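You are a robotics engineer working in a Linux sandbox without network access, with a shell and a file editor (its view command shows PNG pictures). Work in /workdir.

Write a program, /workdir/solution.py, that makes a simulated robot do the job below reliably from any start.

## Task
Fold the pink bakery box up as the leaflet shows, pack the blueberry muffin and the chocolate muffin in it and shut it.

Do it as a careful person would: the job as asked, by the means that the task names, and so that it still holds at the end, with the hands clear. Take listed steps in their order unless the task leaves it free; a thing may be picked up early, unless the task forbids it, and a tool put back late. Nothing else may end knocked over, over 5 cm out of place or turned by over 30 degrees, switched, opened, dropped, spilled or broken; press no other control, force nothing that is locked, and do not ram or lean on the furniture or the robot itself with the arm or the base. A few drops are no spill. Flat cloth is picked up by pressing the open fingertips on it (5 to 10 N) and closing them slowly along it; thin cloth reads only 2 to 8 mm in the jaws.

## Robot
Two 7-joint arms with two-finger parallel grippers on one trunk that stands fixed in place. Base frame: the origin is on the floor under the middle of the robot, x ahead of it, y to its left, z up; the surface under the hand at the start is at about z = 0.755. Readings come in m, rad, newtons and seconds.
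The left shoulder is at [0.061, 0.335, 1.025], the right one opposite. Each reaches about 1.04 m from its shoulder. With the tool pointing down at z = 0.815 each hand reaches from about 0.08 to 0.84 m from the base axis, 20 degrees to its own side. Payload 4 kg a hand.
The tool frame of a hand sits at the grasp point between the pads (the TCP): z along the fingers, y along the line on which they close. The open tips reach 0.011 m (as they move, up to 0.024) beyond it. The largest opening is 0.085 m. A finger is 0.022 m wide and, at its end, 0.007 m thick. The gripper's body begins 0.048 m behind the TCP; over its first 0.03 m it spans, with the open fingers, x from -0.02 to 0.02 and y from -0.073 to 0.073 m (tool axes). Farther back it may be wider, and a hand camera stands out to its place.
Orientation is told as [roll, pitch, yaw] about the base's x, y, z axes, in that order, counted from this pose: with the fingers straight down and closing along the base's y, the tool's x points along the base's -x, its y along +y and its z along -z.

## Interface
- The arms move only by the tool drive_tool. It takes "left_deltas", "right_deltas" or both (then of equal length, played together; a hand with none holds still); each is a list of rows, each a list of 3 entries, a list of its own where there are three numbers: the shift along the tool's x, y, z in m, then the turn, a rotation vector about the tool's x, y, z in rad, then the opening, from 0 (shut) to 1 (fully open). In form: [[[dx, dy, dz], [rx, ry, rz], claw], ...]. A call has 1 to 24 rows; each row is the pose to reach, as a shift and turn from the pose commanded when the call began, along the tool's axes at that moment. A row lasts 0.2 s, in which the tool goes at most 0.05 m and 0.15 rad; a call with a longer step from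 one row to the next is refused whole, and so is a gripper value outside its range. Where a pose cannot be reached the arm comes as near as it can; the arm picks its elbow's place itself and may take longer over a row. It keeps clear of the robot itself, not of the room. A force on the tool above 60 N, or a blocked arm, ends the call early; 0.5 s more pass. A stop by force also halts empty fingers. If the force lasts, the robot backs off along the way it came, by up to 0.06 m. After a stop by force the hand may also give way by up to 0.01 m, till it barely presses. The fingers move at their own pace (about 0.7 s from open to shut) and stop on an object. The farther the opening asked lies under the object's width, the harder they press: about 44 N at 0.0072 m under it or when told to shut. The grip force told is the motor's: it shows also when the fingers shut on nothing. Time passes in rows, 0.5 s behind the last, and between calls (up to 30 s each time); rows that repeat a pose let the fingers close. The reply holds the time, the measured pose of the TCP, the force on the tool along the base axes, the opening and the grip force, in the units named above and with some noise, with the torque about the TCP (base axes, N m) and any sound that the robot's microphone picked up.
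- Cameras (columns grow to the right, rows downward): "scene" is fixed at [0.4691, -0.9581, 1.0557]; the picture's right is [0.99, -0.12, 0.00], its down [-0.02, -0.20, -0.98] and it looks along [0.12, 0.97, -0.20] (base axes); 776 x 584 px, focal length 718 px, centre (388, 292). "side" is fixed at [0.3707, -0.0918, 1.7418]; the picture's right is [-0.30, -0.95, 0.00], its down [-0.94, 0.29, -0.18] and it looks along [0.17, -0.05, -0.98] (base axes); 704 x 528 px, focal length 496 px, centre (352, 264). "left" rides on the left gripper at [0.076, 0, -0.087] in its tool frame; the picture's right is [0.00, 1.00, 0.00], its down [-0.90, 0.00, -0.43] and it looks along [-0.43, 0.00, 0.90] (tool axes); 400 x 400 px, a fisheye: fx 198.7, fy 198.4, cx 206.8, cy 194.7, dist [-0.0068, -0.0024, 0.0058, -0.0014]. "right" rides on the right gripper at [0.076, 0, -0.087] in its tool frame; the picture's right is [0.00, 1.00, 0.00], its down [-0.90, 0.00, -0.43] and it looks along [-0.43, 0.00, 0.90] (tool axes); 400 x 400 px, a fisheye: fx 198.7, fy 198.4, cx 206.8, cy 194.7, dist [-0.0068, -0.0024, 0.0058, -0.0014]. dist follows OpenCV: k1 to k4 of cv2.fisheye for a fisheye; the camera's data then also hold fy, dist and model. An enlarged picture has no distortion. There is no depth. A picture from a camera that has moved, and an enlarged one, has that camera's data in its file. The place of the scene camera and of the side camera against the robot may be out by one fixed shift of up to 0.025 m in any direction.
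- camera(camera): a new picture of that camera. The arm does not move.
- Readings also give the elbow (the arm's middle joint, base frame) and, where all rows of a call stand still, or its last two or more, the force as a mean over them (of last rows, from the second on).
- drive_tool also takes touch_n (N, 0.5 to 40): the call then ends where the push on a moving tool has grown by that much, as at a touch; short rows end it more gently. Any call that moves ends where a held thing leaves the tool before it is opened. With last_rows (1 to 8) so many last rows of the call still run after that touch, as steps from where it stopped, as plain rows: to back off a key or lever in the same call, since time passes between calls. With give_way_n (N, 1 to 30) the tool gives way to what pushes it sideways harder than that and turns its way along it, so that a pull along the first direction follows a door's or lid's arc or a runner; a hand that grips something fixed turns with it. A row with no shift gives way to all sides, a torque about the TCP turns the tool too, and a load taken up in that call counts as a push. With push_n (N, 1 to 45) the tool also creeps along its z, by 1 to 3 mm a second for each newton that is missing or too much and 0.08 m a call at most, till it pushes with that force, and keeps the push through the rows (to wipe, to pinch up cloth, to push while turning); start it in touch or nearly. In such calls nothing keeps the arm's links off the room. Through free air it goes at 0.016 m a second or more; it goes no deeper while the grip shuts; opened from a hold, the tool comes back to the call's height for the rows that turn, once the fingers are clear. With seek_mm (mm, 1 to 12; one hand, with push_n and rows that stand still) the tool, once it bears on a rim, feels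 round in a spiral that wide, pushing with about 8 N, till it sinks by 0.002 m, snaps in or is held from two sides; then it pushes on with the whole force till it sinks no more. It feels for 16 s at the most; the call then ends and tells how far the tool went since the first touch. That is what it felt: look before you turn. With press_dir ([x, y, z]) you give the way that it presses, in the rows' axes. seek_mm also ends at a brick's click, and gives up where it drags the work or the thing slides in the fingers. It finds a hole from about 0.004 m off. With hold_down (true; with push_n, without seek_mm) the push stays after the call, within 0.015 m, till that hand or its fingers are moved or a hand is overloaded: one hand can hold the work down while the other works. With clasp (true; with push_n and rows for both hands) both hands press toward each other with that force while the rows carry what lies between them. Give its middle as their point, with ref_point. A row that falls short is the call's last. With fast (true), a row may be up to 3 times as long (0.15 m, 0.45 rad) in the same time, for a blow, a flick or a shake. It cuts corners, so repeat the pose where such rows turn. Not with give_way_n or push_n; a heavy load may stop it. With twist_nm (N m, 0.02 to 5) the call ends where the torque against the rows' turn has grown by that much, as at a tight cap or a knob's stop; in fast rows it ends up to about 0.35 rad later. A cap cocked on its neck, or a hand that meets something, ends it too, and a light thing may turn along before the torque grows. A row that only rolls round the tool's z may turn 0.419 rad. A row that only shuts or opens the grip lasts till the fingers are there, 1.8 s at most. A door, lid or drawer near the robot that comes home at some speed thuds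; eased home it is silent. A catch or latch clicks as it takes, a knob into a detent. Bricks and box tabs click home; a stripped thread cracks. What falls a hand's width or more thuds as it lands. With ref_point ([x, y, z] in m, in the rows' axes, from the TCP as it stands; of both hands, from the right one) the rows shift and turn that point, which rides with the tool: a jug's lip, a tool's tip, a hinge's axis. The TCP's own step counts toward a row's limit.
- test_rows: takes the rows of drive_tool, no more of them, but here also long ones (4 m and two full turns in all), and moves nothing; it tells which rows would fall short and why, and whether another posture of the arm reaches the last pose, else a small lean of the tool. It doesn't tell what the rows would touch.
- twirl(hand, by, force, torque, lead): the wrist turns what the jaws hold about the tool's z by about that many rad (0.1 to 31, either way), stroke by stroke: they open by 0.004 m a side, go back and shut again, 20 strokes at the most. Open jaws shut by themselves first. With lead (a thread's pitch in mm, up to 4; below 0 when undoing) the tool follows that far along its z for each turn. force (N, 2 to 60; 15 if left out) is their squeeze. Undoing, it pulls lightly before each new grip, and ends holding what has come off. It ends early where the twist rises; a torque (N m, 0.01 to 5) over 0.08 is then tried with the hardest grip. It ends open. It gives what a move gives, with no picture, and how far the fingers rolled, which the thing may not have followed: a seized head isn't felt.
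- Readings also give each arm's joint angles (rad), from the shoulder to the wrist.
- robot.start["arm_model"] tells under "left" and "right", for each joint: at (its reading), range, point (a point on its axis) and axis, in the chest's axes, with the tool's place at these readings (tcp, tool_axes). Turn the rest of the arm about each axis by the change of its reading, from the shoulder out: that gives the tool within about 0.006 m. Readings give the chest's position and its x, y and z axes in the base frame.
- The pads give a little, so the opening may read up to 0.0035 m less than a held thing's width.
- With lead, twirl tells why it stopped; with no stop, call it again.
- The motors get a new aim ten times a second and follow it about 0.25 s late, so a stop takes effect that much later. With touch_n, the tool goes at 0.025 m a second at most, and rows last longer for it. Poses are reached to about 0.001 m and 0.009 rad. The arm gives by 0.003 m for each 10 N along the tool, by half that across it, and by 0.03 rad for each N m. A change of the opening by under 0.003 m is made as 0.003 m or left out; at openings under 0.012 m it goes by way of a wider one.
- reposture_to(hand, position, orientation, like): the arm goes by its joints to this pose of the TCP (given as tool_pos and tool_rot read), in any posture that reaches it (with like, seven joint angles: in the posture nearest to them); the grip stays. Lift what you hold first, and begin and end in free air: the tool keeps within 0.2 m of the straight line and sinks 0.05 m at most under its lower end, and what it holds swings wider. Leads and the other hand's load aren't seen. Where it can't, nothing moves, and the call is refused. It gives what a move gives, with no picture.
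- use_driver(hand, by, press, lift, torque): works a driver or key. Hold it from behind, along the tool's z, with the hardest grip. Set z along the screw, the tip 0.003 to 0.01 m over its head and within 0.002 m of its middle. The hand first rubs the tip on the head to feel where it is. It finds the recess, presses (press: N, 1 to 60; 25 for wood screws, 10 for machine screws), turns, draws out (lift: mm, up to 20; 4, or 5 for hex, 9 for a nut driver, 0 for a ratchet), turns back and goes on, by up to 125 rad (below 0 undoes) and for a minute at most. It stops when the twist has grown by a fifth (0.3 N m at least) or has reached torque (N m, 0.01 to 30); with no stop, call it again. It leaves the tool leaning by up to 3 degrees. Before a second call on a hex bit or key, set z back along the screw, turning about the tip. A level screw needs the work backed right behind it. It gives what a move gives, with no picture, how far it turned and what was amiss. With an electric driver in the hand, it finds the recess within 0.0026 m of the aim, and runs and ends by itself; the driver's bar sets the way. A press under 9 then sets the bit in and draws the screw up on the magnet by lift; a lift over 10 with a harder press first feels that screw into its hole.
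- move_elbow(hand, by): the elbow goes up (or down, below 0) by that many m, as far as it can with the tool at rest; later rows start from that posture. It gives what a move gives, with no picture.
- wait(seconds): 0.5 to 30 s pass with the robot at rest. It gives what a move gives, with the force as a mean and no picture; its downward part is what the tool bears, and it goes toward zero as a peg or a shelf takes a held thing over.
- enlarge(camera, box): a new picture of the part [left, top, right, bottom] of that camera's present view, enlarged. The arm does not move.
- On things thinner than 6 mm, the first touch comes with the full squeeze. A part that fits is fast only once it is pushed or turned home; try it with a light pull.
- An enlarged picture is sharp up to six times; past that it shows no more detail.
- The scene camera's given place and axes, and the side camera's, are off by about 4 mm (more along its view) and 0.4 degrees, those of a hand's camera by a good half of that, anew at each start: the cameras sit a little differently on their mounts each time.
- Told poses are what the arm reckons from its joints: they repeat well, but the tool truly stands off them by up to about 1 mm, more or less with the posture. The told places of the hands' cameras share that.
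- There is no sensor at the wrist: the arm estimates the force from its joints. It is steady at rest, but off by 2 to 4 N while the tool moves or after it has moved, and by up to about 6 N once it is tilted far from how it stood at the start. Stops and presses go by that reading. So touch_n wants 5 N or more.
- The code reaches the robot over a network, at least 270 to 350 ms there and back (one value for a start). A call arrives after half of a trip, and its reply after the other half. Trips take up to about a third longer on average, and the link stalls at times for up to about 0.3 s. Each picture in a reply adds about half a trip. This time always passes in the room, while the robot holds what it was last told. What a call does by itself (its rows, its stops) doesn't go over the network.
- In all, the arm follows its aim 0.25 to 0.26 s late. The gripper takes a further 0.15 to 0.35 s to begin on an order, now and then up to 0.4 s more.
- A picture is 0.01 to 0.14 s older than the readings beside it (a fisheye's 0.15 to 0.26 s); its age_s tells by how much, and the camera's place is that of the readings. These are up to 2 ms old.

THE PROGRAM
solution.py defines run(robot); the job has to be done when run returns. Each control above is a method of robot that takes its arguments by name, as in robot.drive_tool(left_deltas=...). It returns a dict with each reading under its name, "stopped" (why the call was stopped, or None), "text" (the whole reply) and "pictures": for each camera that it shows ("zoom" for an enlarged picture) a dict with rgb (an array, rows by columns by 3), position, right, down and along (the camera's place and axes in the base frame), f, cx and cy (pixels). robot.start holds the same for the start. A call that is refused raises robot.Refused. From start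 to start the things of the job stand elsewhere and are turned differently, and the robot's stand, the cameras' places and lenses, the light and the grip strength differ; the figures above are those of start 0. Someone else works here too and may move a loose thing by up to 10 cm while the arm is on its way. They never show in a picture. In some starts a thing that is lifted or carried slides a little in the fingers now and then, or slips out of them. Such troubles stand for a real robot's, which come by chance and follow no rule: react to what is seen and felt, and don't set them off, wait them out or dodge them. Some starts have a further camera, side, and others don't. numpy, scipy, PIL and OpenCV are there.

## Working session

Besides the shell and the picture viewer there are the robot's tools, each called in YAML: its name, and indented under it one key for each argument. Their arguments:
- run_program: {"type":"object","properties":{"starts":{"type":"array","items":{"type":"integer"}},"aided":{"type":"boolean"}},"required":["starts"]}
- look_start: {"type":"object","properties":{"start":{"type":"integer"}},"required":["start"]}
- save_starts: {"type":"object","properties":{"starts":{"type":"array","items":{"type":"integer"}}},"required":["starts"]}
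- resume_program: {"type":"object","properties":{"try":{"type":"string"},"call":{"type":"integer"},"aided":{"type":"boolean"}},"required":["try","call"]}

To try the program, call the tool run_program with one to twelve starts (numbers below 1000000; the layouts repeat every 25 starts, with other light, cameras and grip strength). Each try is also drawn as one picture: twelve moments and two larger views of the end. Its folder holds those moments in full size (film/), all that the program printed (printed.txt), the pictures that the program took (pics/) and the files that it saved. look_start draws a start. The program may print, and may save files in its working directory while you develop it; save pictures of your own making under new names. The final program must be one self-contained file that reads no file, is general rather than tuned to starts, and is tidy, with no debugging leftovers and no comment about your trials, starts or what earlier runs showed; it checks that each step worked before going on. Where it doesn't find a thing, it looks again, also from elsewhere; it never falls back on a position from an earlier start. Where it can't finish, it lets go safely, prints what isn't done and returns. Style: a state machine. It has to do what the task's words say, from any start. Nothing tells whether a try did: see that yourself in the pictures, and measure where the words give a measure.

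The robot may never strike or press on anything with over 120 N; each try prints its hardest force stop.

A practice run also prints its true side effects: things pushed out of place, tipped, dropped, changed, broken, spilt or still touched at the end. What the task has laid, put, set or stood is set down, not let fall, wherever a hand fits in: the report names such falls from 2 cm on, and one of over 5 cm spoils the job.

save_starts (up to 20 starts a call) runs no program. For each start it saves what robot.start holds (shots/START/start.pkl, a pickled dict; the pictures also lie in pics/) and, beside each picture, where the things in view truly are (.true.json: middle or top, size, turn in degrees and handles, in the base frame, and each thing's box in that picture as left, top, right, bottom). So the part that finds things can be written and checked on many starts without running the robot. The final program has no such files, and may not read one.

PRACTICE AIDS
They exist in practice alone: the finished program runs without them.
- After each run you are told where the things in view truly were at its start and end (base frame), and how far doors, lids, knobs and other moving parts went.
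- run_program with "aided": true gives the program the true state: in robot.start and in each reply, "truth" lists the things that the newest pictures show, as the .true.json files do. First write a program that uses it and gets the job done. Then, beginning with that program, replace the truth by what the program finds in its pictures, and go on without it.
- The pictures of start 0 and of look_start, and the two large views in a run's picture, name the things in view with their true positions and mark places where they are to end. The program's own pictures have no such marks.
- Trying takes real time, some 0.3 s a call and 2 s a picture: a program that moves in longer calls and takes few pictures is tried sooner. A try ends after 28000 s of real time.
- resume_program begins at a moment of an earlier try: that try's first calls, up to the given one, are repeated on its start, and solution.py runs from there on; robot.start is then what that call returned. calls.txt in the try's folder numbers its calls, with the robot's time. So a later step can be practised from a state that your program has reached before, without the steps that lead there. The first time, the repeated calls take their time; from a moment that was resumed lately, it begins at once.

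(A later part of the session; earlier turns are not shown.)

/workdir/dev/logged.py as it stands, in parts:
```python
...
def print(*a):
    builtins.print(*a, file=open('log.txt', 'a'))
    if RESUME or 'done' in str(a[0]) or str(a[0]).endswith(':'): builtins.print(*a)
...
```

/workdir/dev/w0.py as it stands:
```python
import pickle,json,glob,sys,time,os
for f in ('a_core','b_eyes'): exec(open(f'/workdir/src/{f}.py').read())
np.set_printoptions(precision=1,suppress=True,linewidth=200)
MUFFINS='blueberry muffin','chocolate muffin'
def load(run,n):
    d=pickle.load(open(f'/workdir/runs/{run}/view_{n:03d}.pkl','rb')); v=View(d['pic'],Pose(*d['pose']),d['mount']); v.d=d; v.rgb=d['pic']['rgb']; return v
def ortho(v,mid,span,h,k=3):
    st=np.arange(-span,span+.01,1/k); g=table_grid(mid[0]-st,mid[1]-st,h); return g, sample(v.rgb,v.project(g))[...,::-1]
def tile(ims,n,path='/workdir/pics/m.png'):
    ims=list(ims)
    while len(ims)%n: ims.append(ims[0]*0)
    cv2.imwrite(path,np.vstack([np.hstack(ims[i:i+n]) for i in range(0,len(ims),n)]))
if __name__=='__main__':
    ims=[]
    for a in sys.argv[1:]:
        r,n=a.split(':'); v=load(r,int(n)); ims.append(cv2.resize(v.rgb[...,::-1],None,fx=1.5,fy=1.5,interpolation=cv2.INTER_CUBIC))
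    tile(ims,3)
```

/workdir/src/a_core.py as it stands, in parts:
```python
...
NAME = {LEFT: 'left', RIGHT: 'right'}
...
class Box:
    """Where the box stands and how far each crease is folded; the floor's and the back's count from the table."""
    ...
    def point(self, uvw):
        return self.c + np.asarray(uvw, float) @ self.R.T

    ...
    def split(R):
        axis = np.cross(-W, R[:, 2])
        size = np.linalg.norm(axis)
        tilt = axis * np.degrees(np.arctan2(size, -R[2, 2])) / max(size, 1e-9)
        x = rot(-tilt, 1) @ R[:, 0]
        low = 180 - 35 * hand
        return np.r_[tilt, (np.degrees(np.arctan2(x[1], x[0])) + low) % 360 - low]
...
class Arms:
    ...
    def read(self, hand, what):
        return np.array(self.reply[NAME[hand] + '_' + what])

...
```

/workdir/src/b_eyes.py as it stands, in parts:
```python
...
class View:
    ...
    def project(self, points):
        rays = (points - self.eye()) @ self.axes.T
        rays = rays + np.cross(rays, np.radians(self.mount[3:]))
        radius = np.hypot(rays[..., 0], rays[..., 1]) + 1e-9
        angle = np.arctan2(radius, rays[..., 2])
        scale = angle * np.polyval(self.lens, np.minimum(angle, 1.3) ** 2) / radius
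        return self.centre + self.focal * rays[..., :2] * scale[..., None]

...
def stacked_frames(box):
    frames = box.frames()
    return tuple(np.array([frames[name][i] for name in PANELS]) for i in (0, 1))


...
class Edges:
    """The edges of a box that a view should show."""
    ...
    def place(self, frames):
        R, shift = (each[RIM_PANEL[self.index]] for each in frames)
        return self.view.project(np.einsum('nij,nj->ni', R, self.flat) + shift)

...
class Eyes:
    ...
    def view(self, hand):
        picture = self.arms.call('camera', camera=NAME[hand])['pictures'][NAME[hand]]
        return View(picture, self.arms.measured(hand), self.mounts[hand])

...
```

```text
truly, at the start (base frame, m): pink bakery box middle [0.474, -0.151, 0.756], turned -80.0 degrees; blueberry muffin middle [0.53, 0.133, 0.787], turned 84.0 degrees; pink bakery box inside top [0.478, -0.15, 0.757], turned -80.0 degrees; chocolate muffin middle [0.629, 0.122, 0.787], turned 124.0 degrees; pink bakery box front wall middle [0.401, -0.164, 0.756], turned to -0.0 degrees (shut 90.0, open 0.0); pink bakery box right front ear middle [0.419, -0.254, 0.756], turned to -0.0 degrees (shut 90.0, open 0.0); muffin board middle [0.579, 0.128, 0.761], turned -96.0 degrees; pink bakery box left inner wall middle [0.444, 0.02, 0.756], turned to -0.0 degrees (shut 90.0, open 0.0); pink bakery box right outer wall middle [0.493, -0.256, 0.756], turned to -0.0 degrees (shut 90.0, open 0.0); pink bakery box left front ear middle [0.387, -0.073, 0.756], turned to -0.0 degrees (shut 90.0, open 0.0); pink bakery box back wall middle [0.548, -0.138, 0.756], turned to -0.0 degrees (shut 90.0, open 0.0); pink bakery box right wall top middle [0.499, -0.289, 0.756], turned to -0.0 degrees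 (shut 90.0, open 0.0); pink bakery box left outer wall middle [0.456, -0.045, 0.756], turned to -0.0 degrees (shut 90.0, open 0.0); pink bakery box left wall top middle [0.45, -0.013, 0.756], turned to -0.0 degrees (shut 90.0, open 0.0); pink bakery box right back ear middle [0.562, -0.229, 0.756], turned to 0.0 degrees (shut 90.0, open 0.0); pink bakery box right inner wall middle [0.505, -0.321, 0.756], turned to -0.0 degrees (shut 90.0, open 0.0)
truly, at the end (base frame, m): pink bakery box middle [0.475, -0.203, 0.756], turned -88.0 degrees; blueberry muffin middle [0.49, -0.231, 0.777], turned 18.0 degrees; pink bakery box inside top [0.479, -0.203, 0.757], turned -88.0 degrees; chocolate muffin middle [0.488, -0.173, 0.777], turned 54.0 degrees; pink bakery box left wall top middle [0.472, -0.129, 0.818], turned to 88.4 degrees (shut 90.0, open 0.0); pink bakery box right wall top middle [0.478, -0.277, 0.818], turned to 88.2 degrees (shut 90.0, open 0.0); pink bakery box left outer wall middle [0.472, -0.127, 0.787], turned to 89.6 degrees (shut 90.0, open 0.0); pink bakery box left front ear middle [0.447, -0.13, 0.785], turned to 89.3 degrees (shut 90.0, open 0.0); pink bakery box left inner wall middle [0.472, -0.132, 0.788], turned to 90.9 degrees (shut 90.0, open 0.0); pink bakery box left lid wing middle [0.474, -0.138, 0.794], turned to 95.6 degrees (shut 90.0, open 0.0); pink bakery box right outer wall middle [0.478, -0.279, 0.787], turned to 89.6 degrees (shut 90.0, open 0.0); pink bakery box right front ear middle [0.452, -0.277, 0.785], turned to 89.3 degrees (shut 90.0, open 0.0); pink bakery box right inner wall middle [0.477, -0.274, 0.788], turned to 91.1 degrees (shut 90.0, open 0.0); pink bakery box left back ear middle [0.496, -0.129, 0.785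], turned to 89.4 degrees (shut 90.0, open 0.0); pink bakery box right lid wing middle [0.478, -0.267, 0.794], turned to 98.2 degrees (shut 90.0, open 0.0); pink bakery box right back ear middle [0.502, -0.276, 0.785], turned to 89.4 degrees (shut 90.0, open 0.0)
truly, parts that move: pink bakery box front wall turns from 90 (shut) to 0 (open) degrees: -0 at the start, -0 to 150.3 on the way, 89.4 at the end; pink bakery box right front ear turns from 90 (shut) to 0 (open) degrees: -0 at the start, -27.7 to 153.7 on the way, 89.3 at the end; pink bakery box left inner wall turns from 90 (shut) to 0 (open) degrees: -0 at the start, -0 to 107 on the way, 90.9 at the end; pink bakery box right outer wall turns from 90 (shut) to 0 (open) degrees: -0 at the start, -0 to 90.4 on the way, 89.6 at the end; pink bakery box left front ear turns from 90 (shut) to 0 (open) degrees: -0 at the start, -27.7 to 154.8 on the way, 89.3 at the end; pink bakery box back wall turns from 90 (shut) to 0 (open) degrees: -0 at the start, -0 to 145.5 on the way, 91.1 at the end; pink bakery box right wall top turns from 90 (shut) to 0 (open) degrees: -0 at the start, -0 to 88.2 on the way, 88.2 at the end; pink bakery box left outer wall turns from 90 (shut) to 0 (open) degrees: -0 at the start, -0 to 90.4 on the way, 89.6 at the end
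done

start 20: the program ran to its end; ended at 645 s after 231 calls; force stops 0; side effects: none; picture: runs/059_start20/film.png
truly, at the start (base frame, m): pink bakery box middle [0.471, -0.134, 0.756], turned -104.0 degrees; blueberry muffin middle [0.486, 0.162, 0.787], turned 85.0 degrees; pink bakery box inside top [0.474, -0.135, 0.757], turned -104.0 degrees; chocolate muffin middle [0.586, 0.154, 0.787], turned 125.0 degrees; muffin board middle [0.536, 0.158, 0.761], turned -95.0 degrees; pink bakery box left inner wall middle [0.512, 0.033, 0.756], turned to -0.0 degrees (shut 90.0, open 0.0); pink bakery box right back ear middle [0.519, -0.241, 0.756], turned to 0.0 degrees (shut 90.0, open 0.0); pink bakery box left wall top middle [0.504, 0.002, 0.756], turned to -0.0 degrees (shut 90.0, open 0.0); pink bakery box back wall middle [0.543, -0.152, 0.756], turned to -0.0 degrees (shut 90.0, open 0.0); pink bakery box right outer wall middle [0.445, -0.238, 0.756], turned to -0.0 degrees (shut 90.0, open 0.0); pink bakery box right wall top middle [0.437, -0.271, 0.756], turned to -0.0 degrees (shut 90.0, open 0.0); pink bakery box right lid wing middle [0.592, -0.257, 0.756], turned to 0.0 degrees (shut 90.0, open 0.0); pink bakery box lid middle [0.614, -0.17, 0.756], turned to -0.0 degrees (shut 90.0, open 0.0); pink bakery box left outer wall middle [0.496, -0.03, 0.756], turned to -0.0 degrees (shut 90.0, open 0.0); pink bakery box right front ear middle [0.378, -0.206, 0.756], turned to -0.0 degrees (shut 90.0, open 0.0); pink bakery box right inner wall middle [0.429, -0.302, 0.756], turned to -0.0 degrees (shut 90.0, open 0.0)
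truly, at the end (base frame, m): pink bakery box middle [0.434, -0.187, 0.756], turned -84.0 degrees; blueberry muffin middle [0.453, -0.215, 0.777], turned 22.0 degrees; pink bakery box inside top [0.438, -0.187, 0.757], turned -84.0 degrees; chocolate muffin middle [0.445, -0.155, 0.777], turned 61.0 degrees; pink bakery box left wall top middle [0.426, -0.114, 0.818], turned to 87.7 degrees (shut 90.0, open 0.0); pink bakery box right wall top middle [0.442, -0.261, 0.818], turned to 90.5 degrees (shut 90.0, open 0.0); pink bakery box left outer wall middle [0.425, -0.112, 0.787], turned to 89.6 degrees (shut 90.0, open 0.0); pink bakery box right outer wall middle [0.442, -0.263, 0.787], turned to 89.6 degrees (shut 90.0, open 0.0); pink bakery box left front ear middle [0.401, -0.117, 0.785], turned to 89.3 degrees (shut 90.0, open 0.0); pink bakery box right front ear middle [0.417, -0.263, 0.785], turned to 89.3 degrees (shut 90.0, open 0.0); pink bakery box left inner wall middle [0.426, -0.117, 0.788], turned to 91.6 degrees (shut 90.0, open 0.0); pink bakery box left lid wing middle [0.428, -0.121, 0.793], turned to 93.7 degrees (shut 90.0, open 0.0); pink bakery box right inner wall middle [0.441, -0.258, 0.788], turned to 88.8 degrees (shut 90.0, open 0.0); pink bakery box right lid wing middle [0.442, -0.252, 0.793], turned to 95.8 degrees (shut 90.0, open 0.0); pink bakery box left back ear middle [0.45, -0.111, 0.785], turned to 89.4 degrees (shut 90.0, open 0.0); pink bakery box right back ear middle [0.466, -0.258, 0.785], turned to 89.4 degrees (shut 90.0, open 0.0)
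truly, parts that move: pink bakery box left inner wall turns from 90 (shut) to 0 (open) degrees: -0 at the start, -0 to 100.3 on the way, 91.6 at the end; pink bakery box right back ear turns from 90 (shut) to 0 (open) degrees: 0 at the start, -19.3 to 153.7 on the way, 89.4 at the end; pink bakery box left wall top turns from 90 (shut) to 0 (open) degrees: -0 at the start, -0 to 88.2 on the way, 87.7 at the end; pink bakery box back wall turns from 90 (shut) to 0 (open) degrees: -0 at the start, -0 to 146.4 on the way, 91.2 at the end; pink bakery box right outer wall turns from 90 (shut) to 0 (open) degrees: -0 at the start, -0 to 90.4 on the way, 89.6 at the end; pink bakery box right wall top turns from 90 (shut) to 0 (open) degrees: -0 at the start, -0 to 91.2 on the way, 90.5 at the end; pink bakery box right lid wing turns from 90 (shut) to 0 (open) degrees: 0 at the start, -0.3 to 162.9 on the way, 95.8 at the end; pink bakery box lid turns from 90 (shut) to 0 (open) degrees: -0 at the start, -3.3 to 91.5 on the way, 91.5 at the end
not done from this step on: press home

start 21: the program ran to its end; ended at 522 s after 188 calls; force stops 0; side effects: none; picture: runs/059_start21/film.png
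truly, at the start (base frame, m): pink bakery box middle [0.486, -0.151, 0.756], turned -85.0 degrees; blueberry muffin middle [0.622, 0.17, 0.787], turned -48.0 degrees; pink bakery box inside top [0.49, -0.151, 0.757], turned -85.0 degrees; chocolate muffin middle [0.548, 0.103, 0.787], turned -8.0 degrees; pink bakery box front wall middle [0.412, -0.157, 0.756], turned to 0.0 degrees (shut 90.0, open 0.0); muffin board middle [0.585, 0.137, 0.761], turned 132.0 degrees; pink bakery box right front ear middle [0.421, -0.249, 0.756], turned to -0.0 degrees (shut 90.0, open 0.0); pink bakery box right outer wall middle [0.494, -0.258, 0.756], turned to -0.0 degrees (shut 90.0, open 0.0); pink bakery box left front ear middle [0.406, -0.065, 0.756], turned to -0.0 degrees (shut 90.0, open 0.0); pink bakery box right wall top middle [0.497, -0.291, 0.756], turned to -0.0 degrees (shut 90.0, open 0.0); pink bakery box back wall middle [0.56, -0.145, 0.756], turned to -0.0 degrees (shut 90.0, open 0.0); pink bakery box left outer wall middle [0.477, -0.045, 0.756], turned to -0.0 degrees (shut 90.0, open 0.0); pink bakery box right back ear middle [0.565, -0.237, 0.756], turned to 0.0 degrees (shut 90.0, open 0.0); pink bakery box right inner wall middle [0.499, -0.324, 0.756], turned to -0.0 degrees (shut 90.0, open 0.0); pink bakery box left wall top middle [0.474, -0.011, 0.756], turned to -0.0 degrees (shut 90.0, open 0.0); pink bakery box left back ear middle [0.551, -0.054, 0.756], turned to 0.0 degrees (shut 90.0, open 0.0)
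truly, at the end (base frame, m): pink bakery box middle [0.483, -0.225, 0.756], turned -90.0 degrees; blueberry muffin middle [0.498, -0.195, 0.777], turned -123.0 degrees; chocolate muffin middle [0.498, -0.254, 0.777], turned -74.0 degrees; pink bakery box left wall top middle [0.483, -0.152, 0.818], turned to 88.1 degrees (shut 90.0, open 0.0); pink bakery box right wall top middle [0.482, -0.299, 0.818], turned to 88.2 degrees (shut 90.0, open 0.0); pink bakery box left outer wall middle [0.483, -0.149, 0.787], turned to 89.6 degrees (shut 90.0, open 0.0); pink bakery box left front ear middle [0.458, -0.152, 0.785], turned to 89.3 degrees (shut 90.0, open 0.0); pink bakery box left inner wall middle [0.483, -0.154, 0.788], turned to 91.2 degrees (shut 90.0, open 0.0); pink bakery box right outer wall middle [0.482, -0.301, 0.787], turned to 89.6 degrees (shut 90.0, open 0.0); pink bakery box left lid wing middle [0.484, -0.16, 0.793], turned to 95.1 degrees (shut 90.0, open 0.0); pink bakery box right inner wall middle [0.482, -0.296, 0.788], turned to 91.1 degrees (shut 90.0, open 0.0); pink bakery box right lid wing middle [0.483, -0.29, 0.793], turned to 97.9 degrees (shut 90.0, open 0.0); pink bakery box left back ear middle [0.507, -0.152, 0.785], turned to 89.4 degrees (shut 90.0, open 0.0); pink bakery box right back ear middle [0.506, -0.299, 0.785], turned to 89.4 degrees (shut 90.0, open 0.0); pink bakery box lid middle [0.482, -0.225, 0.816], turned to 91.5 degrees (shut 90.0, open 0.0); pink bakery box front wall middle [0.439, -0.225, 0.787], turned to 89.2 degrees (shut 90.0, open 0.0)
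truly, parts that move: pink bakery box front wall turns from 90 (shut) to 0 (open) degrees: 0 at the start, 0 to 149.7 on the way, 89.2 at the end; pink bakery box right front ear turns from 90 (shut) to 0 (open) degrees: -0 at the start, -27.7 to 152.4 on the way, 89.3 at the end; pink bakery box right outer wall turns from 90 (shut) to 0 (open) degrees: -0 at the start, -0 to 90.4 on the way, 89.6 at the end; pink bakery box left front ear turns from 90 (shut) to 0 (open) degrees: -0 at the start, -27.7 to 154.9 on the way, 89.3 at the end; pink bakery box right wall top turns from 90 (shut) to 0 (open) degrees: -0 at the start, -0 to 88.3 on the way, 88.2 at the end; pink bakery box back wall turns from 90 (shut) to 0 (open) degrees: -0 at the start, -0 to 145.3 on the way, 91.1 at the end; pink bakery box left outer wall turns from 90 (shut) to 0 (open) degrees: -0 at the start, -0 to 90.4 on the way, 89.6 at the end; pink bakery box right back ear turns from 90 (shut) to 0 (open) degrees: 0 at the start, -14.8 to 153.2 on the way, 89.4 at the end
done

start 24: the program ran to its end; ended at 535 s after 193 calls; force stops 0; side effects: none; picture: runs/059_start24/film.png
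truly, at the start (base frame, m): pink bakery box middle [0.485, -0.242, 0.756], turned -60.0 degrees; blueberry muffin middle [0.483, 0.095, 0.787], turned 84.0 degrees; pink bakery box inside top [0.489, -0.24, 0.757], turned -60.0 degrees; chocolate muffin middle [0.583, 0.085, 0.787], turned 124.0 degrees; pink bakery box right front ear middle [0.468, -0.358, 0.756], turned to -0.0 degrees (shut 90.0, open 0.0); pink bakery box front wall middle [0.421, -0.279, 0.756], turned to 0.0 degrees (shut 90.0, open 0.0); pink bakery box right outer wall middle [0.539, -0.334, 0.756], turned to -0.0 degrees (shut 90.0, open 0.0); pink bakery box right wall top middle [0.555, -0.363, 0.756], turned to -0.0 degrees (shut 90.0, open 0.0); pink bakery box right inner wall middle [0.571, -0.391, 0.756], turned to -0.0 degrees (shut 90.0, open 0.0); pink bakery box right back ear middle [0.594, -0.285, 0.756], turned to 0.0 degrees (shut 90.0, open 0.0); muffin board middle [0.533, 0.09, 0.761], turned -96.0 degrees; pink bakery box left front ear middle [0.376, -0.198, 0.756], turned to -0.0 degrees (shut 90.0, open 0.0); pink bakery box back wall middle [0.55, -0.204, 0.756], turned to -0.0 degrees (shut 90.0, open 0.0); pink bakery box left outer wall middle [0.432, -0.149, 0.756], turned to -0.0 degrees (shut 90.0, open 0.0); pink bakery box right lid wing middle [0.658, -0.246, 0.756], turned to 0.0 degrees (shut 90.0, open 0.0); pink bakery box left wall top middle [0.415, -0.12, 0.756], turned to -0.0 degrees (shut 90.0, open 0.0)
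truly, at the end (base frame, m): pink bakery box middle [0.422, -0.239, 0.756], turned -88.0 degrees; blueberry muffin middle [0.438, -0.269, 0.777], turned 25.0 degrees; pink bakery box inside top [0.426, -0.239, 0.757], turned -88.0 degrees; chocolate muffin middle [0.436, -0.209, 0.777], turned 61.0 degrees; pink bakery box left wall top middle [0.42, -0.166, 0.818], turned to 86.9 degrees (shut 90.0, open 0.0); pink bakery box right wall top middle [0.425, -0.313, 0.818], turned to 89.7 degrees (shut 90.0, open 0.0); pink bakery box left outer wall middle [0.42, -0.163, 0.787], turned to 89.6 degrees (shut 90.0, open 0.0); pink bakery box left front ear middle [0.395, -0.167, 0.785], turned to 89.3 degrees (shut 90.0, open 0.0); pink bakery box right front ear middle [0.399, -0.314, 0.785], turned to 89.3 degrees (shut 90.0, open 0.0); pink bakery box left inner wall middle [0.42, -0.169, 0.788], turned to 92.4 degrees (shut 90.0, open 0.0); pink bakery box right outer wall middle [0.425, -0.315, 0.787], turned to 89.6 degrees (shut 90.0, open 0.0); pink bakery box left lid wing middle [0.421, -0.174, 0.793], turned to 95.3 degrees (shut 90.0, open 0.0); pink bakery box right inner wall middle [0.425, -0.31, 0.788], turned to 89.6 degrees (shut 90.0, open 0.0); pink bakery box left back ear middle [0.444, -0.165, 0.785], turned to 89.4 degrees (shut 90.0, open 0.0); pink bakery box right lid wing middle [0.425, -0.303, 0.794], turned to 99.2 degrees (shut 90.0, open 0.0); pink bakery box right back ear middle [0.449, -0.312, 0.785], turned to 89.4 degrees (shut 90.0, open 0.0)
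truly, parts that move: pink bakery box right front ear turns from 90 (shut) to 0 (open) degrees: -0 at the start, -27.7 to 153.2 on the way, 89.3 at the end; pink bakery box front wall turns from 90 (shut) to 0 (open) degrees: 0 at the start, 0 to 150.5 on the way, 89.2 at the end; pink bakery box right outer wall turns from 90 (shut) to 0 (open) degrees: -0 at the start, -0 to 90.4 on the way, 89.6 at the end; pink bakery box right wall top turns from 90 (shut) to 0 (open) degrees: -0 at the start, -0 to 89.7 on the way, 89.7 at the end; pink bakery box right inner wall turns from 90 (shut) to 0 (open) degrees: -0 at the start, -0 to 106.6 on the way, 89.6 at the end; pink bakery box right back ear turns from 90 (shut) to 0 (open) degrees: 0 at the start, -16.9 to 153.6 on the way, 89.4 at the end; pink bakery box left front ear turns from 90 (shut) to 0 (open) degrees: -0 at the start, -27.7 to 151.5 on the way, 89.3 at the end; pink bakery box back wall turns from 90 (shut) to 0 (open) degrees: -0 at the start, -0 to 145.6 on the way, 91.1 at the end
done

start 26: the program ran to its end; ended at 634 s after 223 calls; force stops 0; side effects: none; picture: runs/059_start26/film.png
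truly, at the start (base frame, m): pink bakery box middle [0.437, -0.045, 0.756], turned -103.0 degrees; blueberry muffin middle [0.607, 0.192, 0.787], turned -107.0 degrees; pink bakery box inside top [0.441, -0.046, 0.757], turned -103.0 degrees; chocolate muffin middle [0.511, 0.221, 0.787], turned -67.0 degrees; pink bakery box right outer wall middle [0.414, -0.15, 0.756], turned to -0.0 degrees (shut 90.0, open 0.0); pink bakery box right back ear middle [0.488, -0.151, 0.756], turned to 0.0 degrees (shut 90.0, open 0.0); pink bakery box back wall middle [0.51, -0.062, 0.756], turned to -0.0 degrees (shut 90.0, open 0.0); pink bakery box right wall top middle [0.406, -0.182, 0.756], turned to -0.0 degrees (shut 90.0, open 0.0); pink bakery box right front ear middle [0.346, -0.119, 0.756], turned to -0.0 degrees (shut 90.0, open 0.0); pink bakery box right inner wall middle [0.399, -0.214, 0.756], turned to -0.0 degrees (shut 90.0, open 0.0); pink bakery box front wall middle [0.365, -0.029, 0.756], turned to 0.0 degrees (shut 90.0, open 0.0); pink bakery box right lid wing middle [0.561, -0.166, 0.756], turned to 0.0 degrees (shut 90.0, open 0.0); pink bakery box lid middle [0.582, -0.078, 0.756], turned to -0.0 degrees (shut 90.0, open 0.0); muffin board middle [0.559, 0.207, 0.761], turned 73.0 degrees; pink bakery box left back ear middle [0.528, 0.028, 0.756], turned to 0.0 degrees (shut 90.0, open 0.0); pink bakery box left outer wall middle [0.461, 0.059, 0.756], turned to -0.0 degrees (shut 90.0, open 0.0)
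truly, at the end (base frame, m): pink bakery box middle [0.425, -0.184, 0.756], turned -84.0 degrees; blueberry muffin middle [0.435, -0.154, 0.777], turned -176.0 degrees; chocolate muffin middle [0.444, -0.212, 0.777], turned -134.0 degrees; pink bakery box left wall top middle [0.417, -0.111, 0.818], turned to 87.9 degrees (shut 90.0, open 0.0); pink bakery box right wall top middle [0.433, -0.258, 0.818], turned to 88.8 degrees (shut 90.0, open 0.0); pink bakery box left outer wall middle [0.417, -0.109, 0.787], turned to 89.6 degrees (shut 90.0, open 0.0); pink bakery box right outer wall middle [0.433, -0.26, 0.787], turned to 89.6 degrees (shut 90.0, open 0.0); pink bakery box right front ear middle [0.408, -0.26, 0.785], turned to 89.3 degrees (shut 90.0, open 0.0); pink bakery box left front ear middle [0.392, -0.114, 0.785], turned to 89.3 degrees (shut 90.0, open 0.0); pink bakery box left inner wall middle [0.418, -0.114, 0.788], turned to 91.5 degrees (shut 90.0, open 0.0); pink bakery box right inner wall middle [0.433, -0.255, 0.788], turned to 90.5 degrees (shut 90.0, open 0.0); pink bakery box left lid wing middle [0.419, -0.119, 0.793], turned to 95.6 degrees (shut 90.0, open 0.0); pink bakery box right lid wing middle [0.433, -0.249, 0.793], turned to 96.1 degrees (shut 90.0, open 0.0); pink bakery box left back ear middle [0.441, -0.109, 0.785], turned to 89.4 degrees (shut 90.0, open 0.0); pink bakery box lid middle [0.425, -0.184, 0.816], turned to 91.5 degrees (shut 90.0, open 0.0); pink bakery box front wall middle [0.381, -0.189, 0.787], turned to 89.2 degrees (shut 90.0, open 0.0)
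truly, parts that move: pink bakery box right outer wall turns from 90 (shut) to 0 (open) degrees: -0 at the start, -0 to 90.4 on the way, 89.6 at the end; pink bakery box right back ear turns from 90 (shut) to 0 (open) degrees: 0 at the start, -20.2 to 154.9 on the way, 89.4 at the end; pink bakery box back wall turns from 90 (shut) to 0 (open) degrees: -0 at the start, -0 to 146.7 on the way, 91.2 at the end; pink bakery box right wall top turns from 90 (shut) to 0 (open) degrees: -0 at the start, -0 to 88.9 on the way, 88.8 at the end; pink bakery box right front ear turns from 90 (shut) to 0 (open) degrees: -0 at the start, -30.9 to 152.4 on the way, 89.3 at the end; pink bakery box right inner wall turns from 90 (shut) to 0 (open) degrees: -0 at the start, -0 to 106.4 on the way, 90.5 at the end; pink bakery box front wall turns from 90 (shut) to 0 (open) degrees: 0 at the start, 0 to 151.2 on the way, 89.2 at the end; pink bakery box right lid wing turns from 90 (shut) to 0 (open) degrees: 0 at the start, -0.2 to 163.6 on the way, 96.1 at the end
done
```

```bash
cd /workdir; cat > dev/sum.sh <<'EOF'
#!/bin/bash
# one line per run: the states in order, troubles, lowest agreement, last estimate
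for r in /workdir/runs/$1_*; do echo "== $(basename $r): $(grep -o '^\[[0-9]*\] t=[0-9]* [a-z_]*' $r/log.txt | awk '{print $3}' | sed 's/fold_//;s/_.*//' | tr '\n' ' ') minag $(grep -o 'ag=[0-9.]*' $r/log.txt | sort | head -1)"; grep -E '^[a-z_]*: |LOST|thud|None' $r/log.txt | cut -c1-200; grep -E '^\[.* (shut|press_home) ' $r/log.txt | cut -c1-150; done
EOF
chmod +x dev/sum.sh; dev/sum.sh 059
```

```text
== 059_start11: survey place lift back front ears ears lean side side pack seek pack seek far near shut  minag ag=0.96
[191] t=538 shut [ 433.9 -186.4  -93. ] [-2.4  2.6] ag=0.98 fro=90 bac=89 lid=91 tuc=80 (3s)
== 059_start12: survey place lift back front ears ears lean side side pack seek pack seek far near shut press press  minag ag=0.97
     8 choc None <- 0.23 [435.9  97. ] 0.82 [483.9 223. ] 0.22 [430.9  97. ] 0.81 [481.9 225. ]
[191] t=544 shut [ 422.9 -185.7  -87.7] [-1.4  0.8] ag=0.98 fro=90 bac=89 lid=85 tuc=87 (3s)
[198] t=562 press_home [ 425.  -185.5  -86.8] [-0.2  2.1] ag=0.99 fro=90 lid=86 (1s)
[205] t=580 press_home [ 426.7 -185.7  -85.6] [0.3 1.7] ag=0.99 fro=90 lid=90 tuc=83 (1s)
== 059_start14: survey pull place place lift back front ears ears lean side side pack seek pack seek far near shut  minag ag=0.83
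[199] t=560 shut [ 422.2 -191.7  -84.5] [-1.8 -2.4] ag=0.94 fro=90 bac=87 lid=98 tuc=73 (3s)
== 059_start16: survey pull place lift back front ears ears lean side side pack seek pack seek far near shut press press press press  minag ag=0.97
     8 blue None <- 0.54 [530.6 261. ] 0.61 [532.6 237. ] 0.53 [531.6 268. ] 0.56 [532.6 238. ]
     10 blue None <- 0.61 [532.6 237. ] 0.37 [559.6 247. ] 0.56 [532.6 238. ] 0.35 [557.6 252. ]
     12 blue None <- 0.37 [559.6 247. ] 0.54 [533.6 237. ] 0.35 [557.6 252. ] 0.54 [532.6 268. ]
[200] t=556 shut [ 429.5 -190.6  -89.6] [0.2 0.2] ag=0.98 fro=90 bac=90 lid=85 tuc=84 (2s)
[207] t=574 press_home [ 429.2 -190.7  -87.7] [ 0.1 -0.3] ag=0.99 fro=90 lid=87 tuc=86 (1s)
[214] t=592 press_home [ 432.3 -190.3  -86.9] [-0.3  3.1] ag=0.98 fro=90 lid=86 (1s)
[221] t=610 press_home [ 433.4 -190.6  -85.7] [0.3 1.1] ag=0.99 fro=90 lid=86 (1s)
[228] t=627 press_home [ 434.5 -191.   -85. ] [0.5 1. ] ag=1.00 fro=90 lid=92 tuc=85 (1s)
== 059_start17: survey place place lift back front ears ears lean side side side pack seek pack seek far near shut  minag ag=0.86
[214] t=613 shut [ 424.  -234.8  -86.2] [-1.1 -0.5] ag=1.00 fro=90 bac=90 lid=89 tuc=84 (2s)
== 059_start19: survey place lift back front ears ears lean side side pack seek pack seek far near shut  minag ag=0.96
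[188] t=512 shut [ 475.1 -203.1  -88.1] [-1.6  0.4] ag=0.99 fro=90 bac=89 lid=95 tuc=75 (2s)
== 059_start20: survey place lift back front ears ears lean side side pack seek pack seek far near shut press press press press press press  minag ag=0.96
[189] t=539 shut [ 425.1 -187.7  -89.3] [-2.   0.3] ag=0.98 fro=90 bac=89 lid=86 tuc=85 (2s)
[196] t=557 press_home [ 426.9 -187.7  -88.3] [0.  1.8] ag=0.99 fro=90 lid=85 (1s)
[203] t=575 press_home [ 428.3 -187.6  -87.6] [-0.1  1.4] ag=0.99 fro=90 lid=86 (1s)
[210] t=592 press_home [ 429.9 -187.5  -86.7] [0.  1.6] ag=0.99 fro=90 lid=85 (1s)
[217] t=609 press_home [ 431.2 -188.   -85.7] [0.5 1.3] ag=0.99 fro=90 lid=86 (1s)
[224] t=626 press_home [ 432.8 -187.7  -84.8] [-0.2  1.7] ag=0.99 fro=90 lid=86 (1s)
[231] t=644 press_home [ 434.2 -187.3  -83.8] [-0.3  1.4] ag=0.99 fro=90 lid=86 (1s)
== 059_start21: survey place lift back front ears ears lean side side pack seek pack seek far near shut  minag ag=0.88
[188] t=521 shut [ 480.5 -225.7  -90.2] [-1.8 -1.2] ag=0.90 fro=90 bac=86 lid=94 tuc=79 (2s)
== 059_start24: survey place place lift back front ears ears lean side side pack seek pack seek far near shut  minag ag=0.85
[193] t=534 shut [ 422.8 -239.4  -88.4] [-1.1  0.8] ag=0.99 fro=90 bac=89 lid=90 tuc=83 (3s)
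== 059_start26: survey place lift back front ears ears lean side side pack seek pack seek far near shut press press press press press  minag ag=0.97
[188] t=544 shut [ 420.7 -185.1  -91.2] [-1.9  1.9] ag=0.99 fro=90 bac=89 lid=85 tuc=85 (3s)
[195] t=563 press_home [ 422.8 -185.2  -90. ] [0.  2.1] ag=0.99 fro=90 lid=85 tuc=87 (1s)
[202] t=580 press_home [ 424.4 -185.5  -88.9] [0.2 1.6] ag=0.98 fro=90 lid=85 (1s)
[209] t=598 press_home [ 424.1 -184.7  -87. ] [-0.7 -0.2] ag=0.99 fro=90 lid=85 (1s)
[216] t=616 press_home [ 426.4 -184.6  -85.9] [0.  2.3] ag=0.99 fro=90 lid=85 (1s)
[223] t=633 press_home [ 426.6 -184.2  -83.8] [-0.4  0.2] ag=0.99 fro=90 lid=89 tuc=83 (1s)
```

```bash
cd /workdir && grep -n -A8 'lean_back' runs/059_start17/log.txt | cut -c1-200; cat > dev/w3.py <<'EOF'
exec(open('/workdir/dev/w0.py').read().split("\nif __name__")[0])
def overlay(box,view,k=4):
    im=cv2.resize(view.rgb[...,::-1],None,fx=k,fy=k,interpolation=cv2.INTER_CUBIC);im[cv2.resize(view.free,None,fx=k,fy=k)<.5]//=2
    e=Edges(box,view)
    for p,o,s in zip(e.place(stacked_frames(box)),e.outline,e.seam): cv2.circle(im,tuple(np.int32(np.round((p*k+(k-1)/2)*16))),20,(0,255,0) if o else (0,0,255) if s else (255,128,0),-1,shift=4)
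    return im
def tr(r,n):
    d=pickle.load(open(f'/workdir/runs/{r}/track_{n:03d}.pkl','rb')); vs=[load(r,n-1),load(r,n)]
    for v,h in zip(vs,NAME): v.mount=d['mounts'][h]
    return d,vs
if __name__=='__main__':
    ims=[]
    for a in sys.argv[1:]:
        r,n=a.split(':'); d,vs=tr(r,int(n)); b=Box(*d['found'])
        for v in vs:
            c=np.int32(5*v.project(b.point((0,0,45)))); ims.append(cv2.getRectSubPix(overlay(b,v,5),(800,620),(float(c[0]),float(c[1]))))
    tile(ims,2)
EOF
python3 dev/w3.py 059_start20:189 059_start14:199
```

```text
13:[78] t=257 lean_back [ 417.3 -245.6  -88.6] [ 0.1 -0.1] ag=0.89 fro=89 bac=63 lid=9 tuc=27 (1s)
14-  TXT 89 ['heard: click']
15-[95] t=306 fold_side 1 [ 417.1 -244.9  -88.7] [-0.7 -0.2] ag=1.00 fro=90 bac=66 lid=5 tuc=-0 rfe=89 rbe=89 ro=89 rt=89 ri=89 (2s)
16-   reposture 111 left [-0.272, 0.906, -1.178, 2.08, 0.944, 0.192, 0.154]
17-[113] t=360 fold_side -1 [ 417.  -239.2  -88.9] [-5.7  0.1] ag=0.99 fro=90 tuc=-4 lo=0 lt=0 li=1 (2s)
18-  TXT 124 ['heard: click']
19-   reposture 129 left [-0.291, 0.908, -1.182, 2.091, 0.929, 0.188, 0.183]
20-[131] t=413 fold_side -1 [ 416.8 -238.5  -89.2] [-0.7 -0.3] ag=0.99 fro=90 lid=3 tuc=-0 lbe=89 lo=89 lt=89 li=89 (2s)
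21-     133 blue 0.74 [574.  79. 755.]
```

View /workdir/pics/m.png

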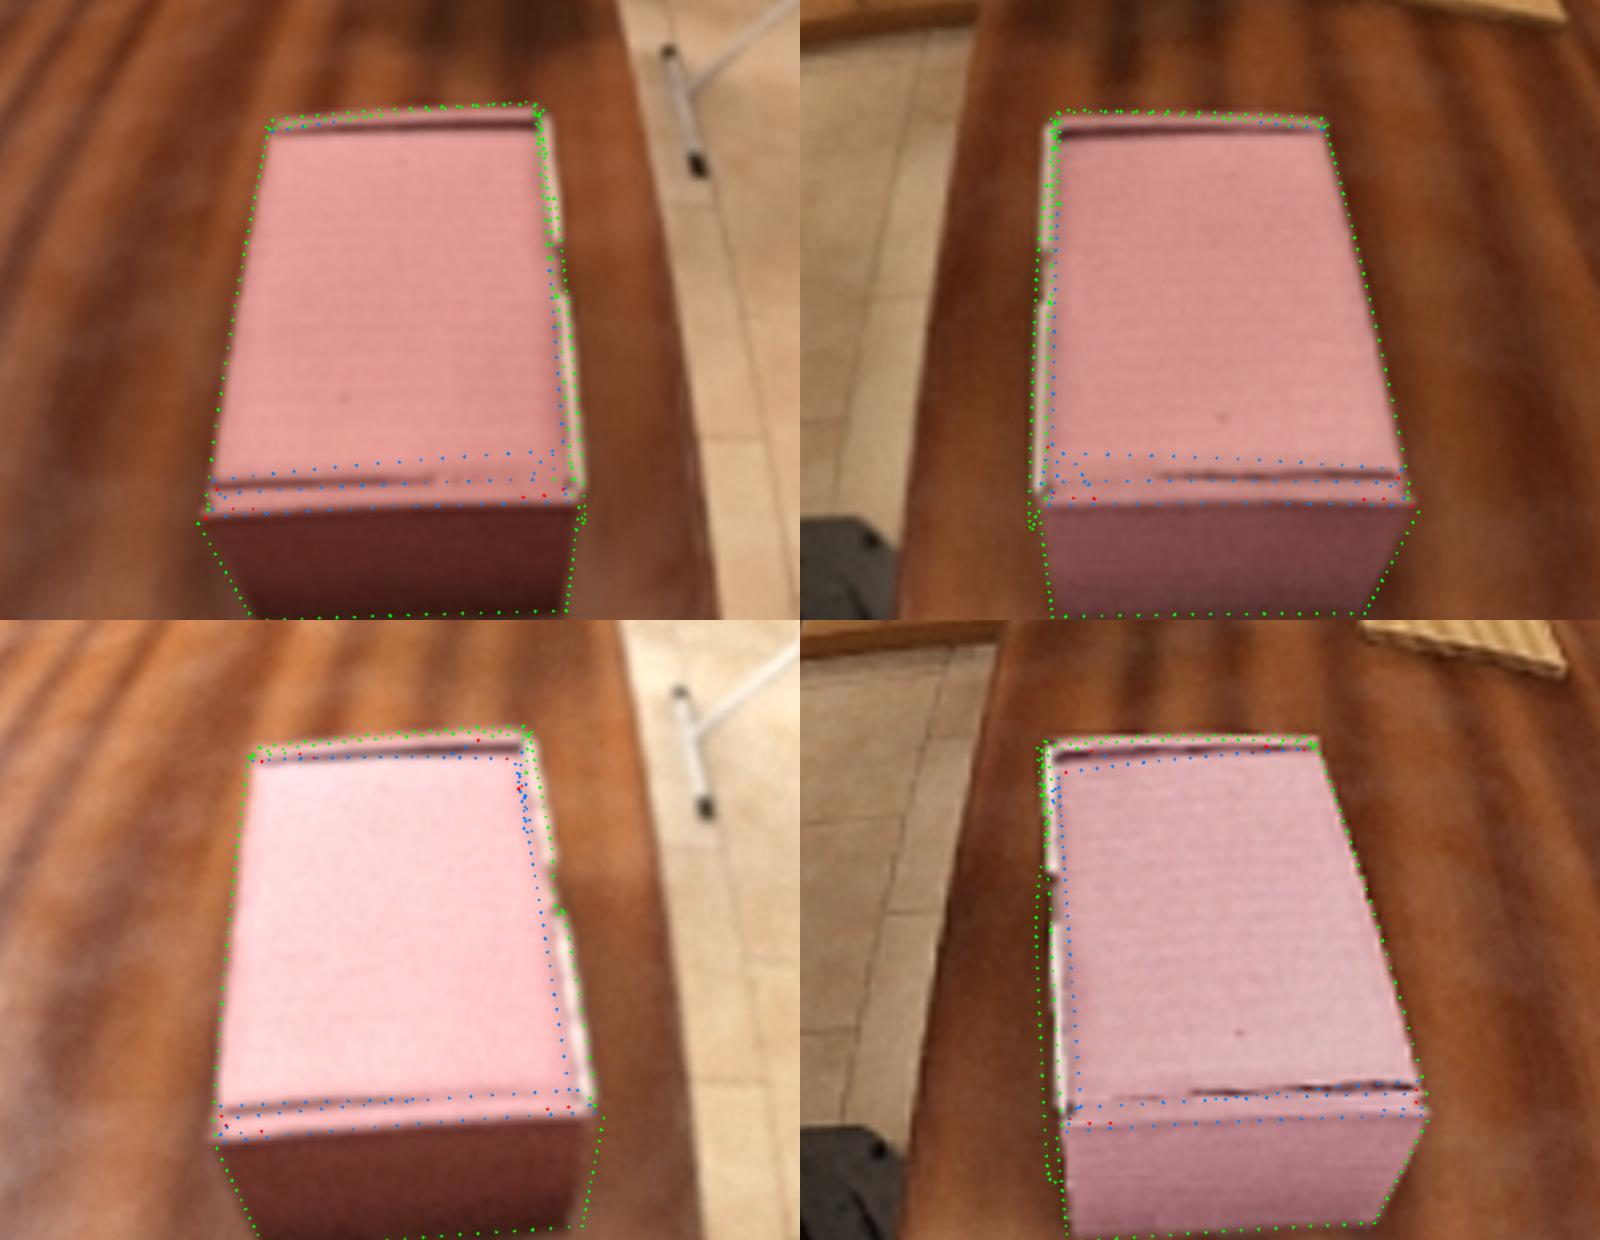

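```bash
cd /workdir && python3 - <<'EOF'
import pickle,glob
for f in sorted(glob.glob('/workdir/runs/*/look_*.pkl')):
    try: d=pickle.load(open(f,'rb'))
    except Exception as e: continue
    T=d.get('T',{}); l=T.get('lid',{}).get('now',0)
    if l>58: print(f[14:],d['tag'],l,T.get('tuck',{}).get('now'),T['front']['now'],'lid' in d.get('fresh',[]),list(d['pics']))
EOF
python3 dev/w0.py 059_start16:6 059_start16:8 059_start16:10 059_start16:12 059_start12:6 059_start17:112
```

```text
040_start4/look_177.pkl ('shut',) 91.6 88.0 86.0 False [-1, 1]
043_start13/look_190.pkl ('shut',) 91.5 88.1 89.4 False [-1, 1]
048_start35/look_185.pkl ('shut',) 91.5 88.1 89.2 False [-1, 1]
048_start47/look_187.pkl ('shut',) 91.5 88.1 89.2 False [-1, 1]
050_start28/look_190.pkl ('shut',) 91.5 88.1 89.2 False [-1, 1]
050_start30/look_190.pkl ('shut',) 91.5 88.1 89.2 False [-1, 1]
050_start31/look_182.pkl ('shut',) 91.5 88.1 89.2 False [-1, 1]
050_start33/look_219.pkl ('shut',) 91.5 88.1 89.2 False [-1, 1]
050_start37/look_182.pkl ('shut',) 91.5 88.1 89.2 False [-1, 1]
050_start41/look_196.pkl ('shut',) 91.5 88.1 89.2 False [-1, 1]
050_start44/look_220.pkl ('shut',) 91.5 88.1 89.2 False [-1, 1]
```

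View /workdir/pics/m.png

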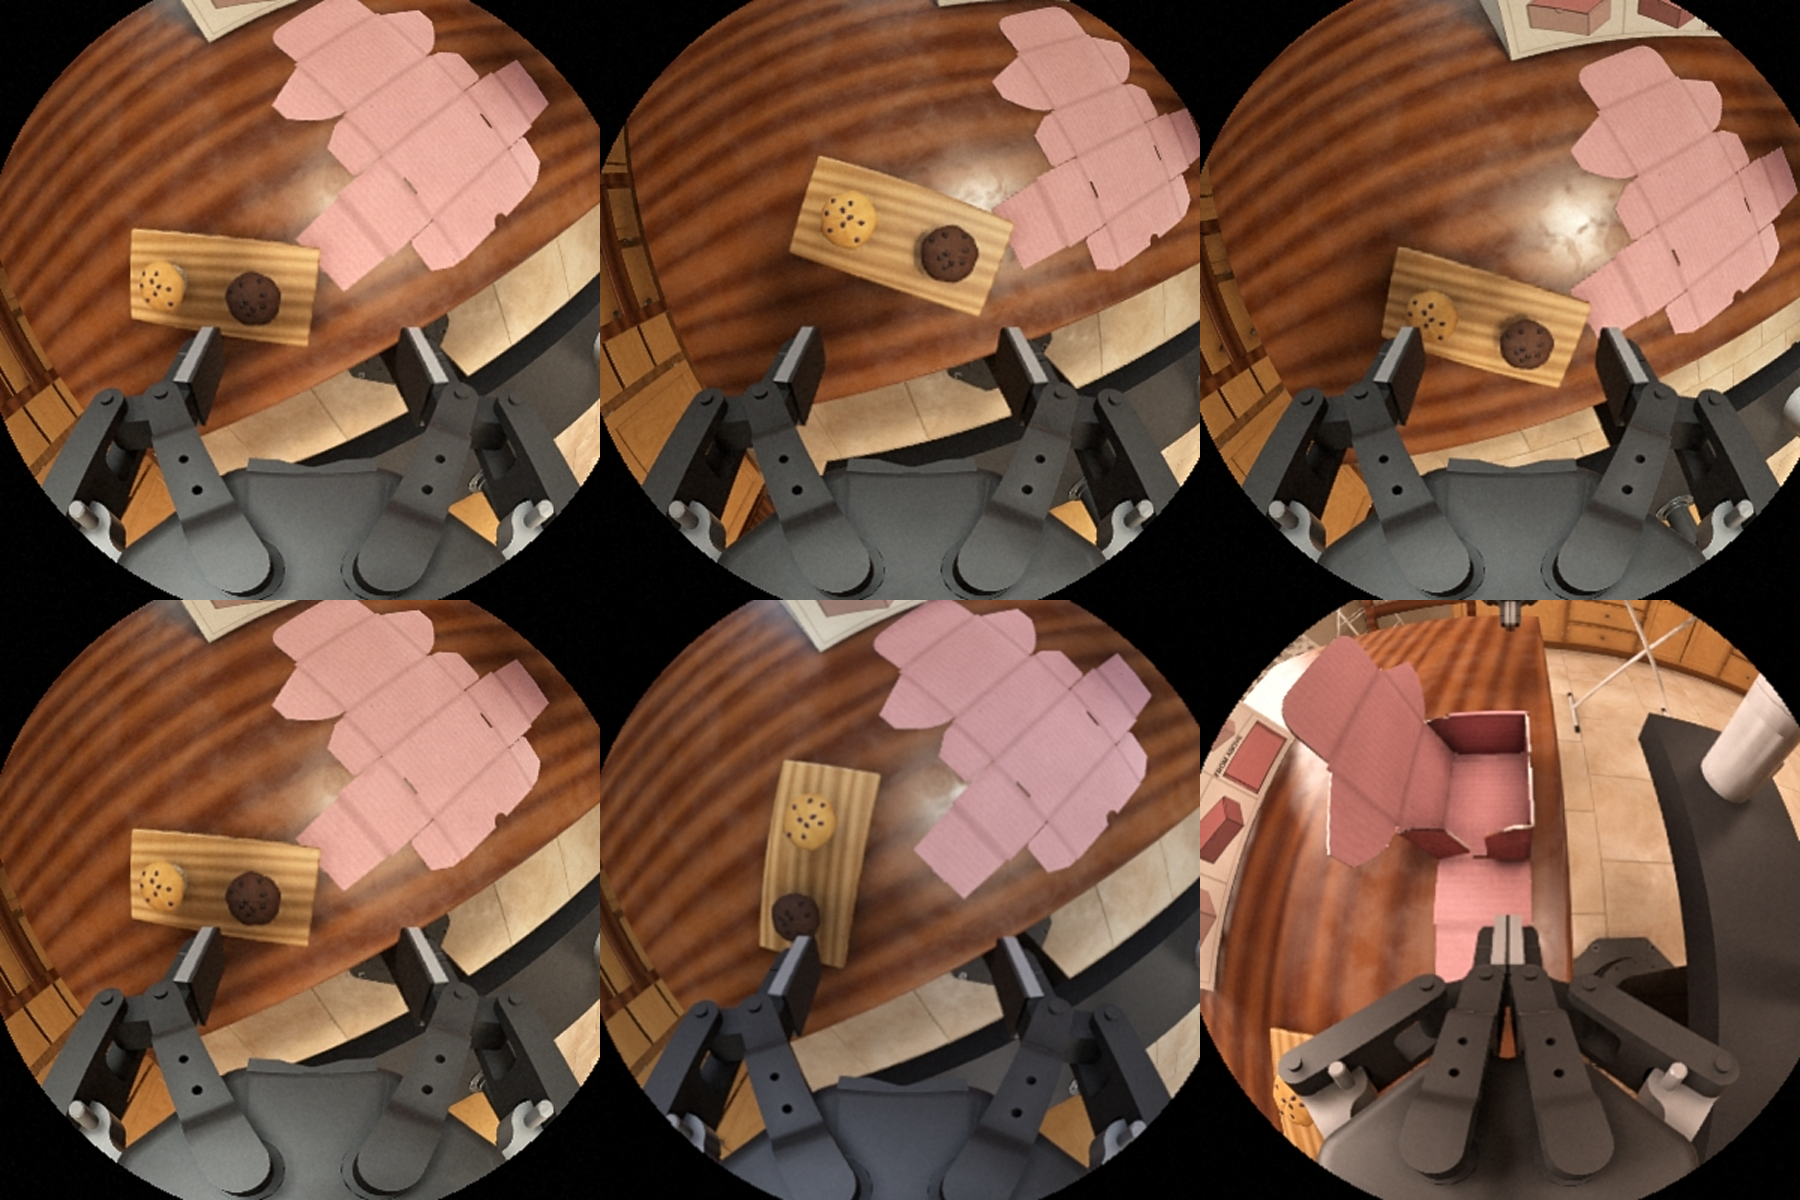

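```bash
cd /workdir && ls runs/059_start17 | grep -v -E '^(view|track|ck)_'; awk '$1>=96 && $1<=128' runs/059_start17/joints.txt | sed 's/^\([0-9]*\) .*\] \(\[[^]]*\] \[[^]]*\]\) W /\1 \2 /'; sed -n '96,113p' runs/059_start17/calls.txt | tr '\n' ';'; ls runs/059_start17/film
```

```text
calls.txt
film
film.png
joints.txt
log.txt
pics
printed.txt
solution.py
96 [0.4, -0.4, -0.7] [-0.2, 0.4, 3.8] 0.0 21.9 0.0019 21.0
97 [0.6, -0.4, -0.8] [-0.5, 1.3, -1.0] 0.0 21.7 0.0019 20.9
98 [0.5, -0.6, -1.1] [-1.4, 0.7, 1.8] 0.0 21.9 0.0027 0.1
99 [0.4, -0.7, -1.3] [-1.4, 0.6, 1.9] 0.0 21.4 0.0019 21.4
100 [2.4, 0.1, -0.9] [-1.5, -3.7, 20.8] 0.0 22.0 0.0019 22.2
101 [0.8, -0.6, -1.4] [-1.4, -3.1, 21.0] 0.0 21.7 0.0019 21.0
103 [0.3, -1.0, -0.5] [-1.4, -2.4, 20.5] 0.0564 0.0 0.0019 21.3
104 [-2.6, 5.2, 0.6] [-1.1, -2.9, 19.5] 0.0024 21.3 0.0019 21.5
105 [-1.8, 0.0, -0.6] [-1.4, -2.4, 19.7] 0.02 0.1 0.0019 21.5
106 [0.0, 0.4, -0.8] [-1.6, -2.4, 20.2] 0.0 21.7 0.0019 21.4
107 [0.4, -0.5, -0.8] [-1.3, -2.4, 19.4] 0.0 21.4 0.0019 21.3
108 [-0.4, -0.6, -0.4] [-1.0, -0.3, 0.4] 0.0 22.0 0.04 0.0
109 [-0.6, -0.7, -0.3] [-0.5, -1.1, 0.0] 0.0 21.7 0.04 0.0
110 [0.0, -2.0, 0.1] [-0.7, 1.4, 1.3] 0.0 21.6 0.0 22.0
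114 [0.5, -0.9, 0.0] [-0.1, 1.5, 0.2] 0.0 21.6 0.0019 21.1
115 [0.5, -1.0, 0.0] [-0.6, 0.0, -0.6] 0.0 22.1 0.0019 21.1
116 [0.2, -1.2, 0.1] [0.4, 2.4, 0.4] 0.0 22.3 0.0019 21.5
117 [0.5, 0.4, -0.3] [-0.2, 2.2, 0.1] 0.0 22.0 0.0019 21.2
118 [0.6, 0.9, -0.7] [0.6, 1.4, 1.2] 0.0 17.3 0.0019 20.7
119 [0.3, 1.1, -1.2] [-1.9, 0.3, 2.5] 0.0 16.9 0.0019 21.1
121 [0.8, 0.6, -0.7] [-0.5, 1.4, 1.0] 0.0575 0.0 0.0019 21.5
122 [0.0, -0.4, -0.4] [-0.3, 1.0, 2.2] 0.0065 17.5 0.0019 21.3
123 [-0.1, -0.3, -0.5] [-0.4, 0.9, 1.9] 0.0197 0.1 0.0019 20.5
124 [0.1, -0.6, 1.7] [0.1, -0.1, 0.0] 0.0 21.5 0.0019 21.2
125 [1.0, -0.8, 0.2] [0.8, -0.4, -0.2] 0.0 21.8 0.0019 21.3
126 [-0.4, -1.0, -0.7] [0.9, -0.1, 0.1] 0.0 21.8 0.04 0.1
127 [0.0, -0.6, -0.8] [-0.9, 0.2, 0.7] 0.0 21.9 0.04 0.1
128 [0.6, -0.6, -0.8] [-3.1, 1.6, 0.1] 0.0 21.9 0.0 21.5
96 313.1 s drive_tool;97 314.4 s drive_tool;98 315.9 s drive_tool;99 317.4 s drive_tool;100 319.2 s drive_tool;101 322.3 s drive_tool;102 327.2 s wait;103 332.9 s drive_tool;104 339.1 s drive_tool;105 341.1 s drive_tool;106 346.8 s drive_tool;107 349.0 s drive_tool;108 352.0 s drive_tool;109 353.5 s drive_tool;110 356.5 s drive_tool;111 359.8 s reposture_to;112 360.2 s camera;113 360.8 s camera;00_0s.png
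01_41s.png
02_63s.png
03_91s.png
04_127s.png
05_175s.png
06_215s.png
07_273s.png
08_347s.png
09_431s.png
10_506s.png
11_614s.png
```

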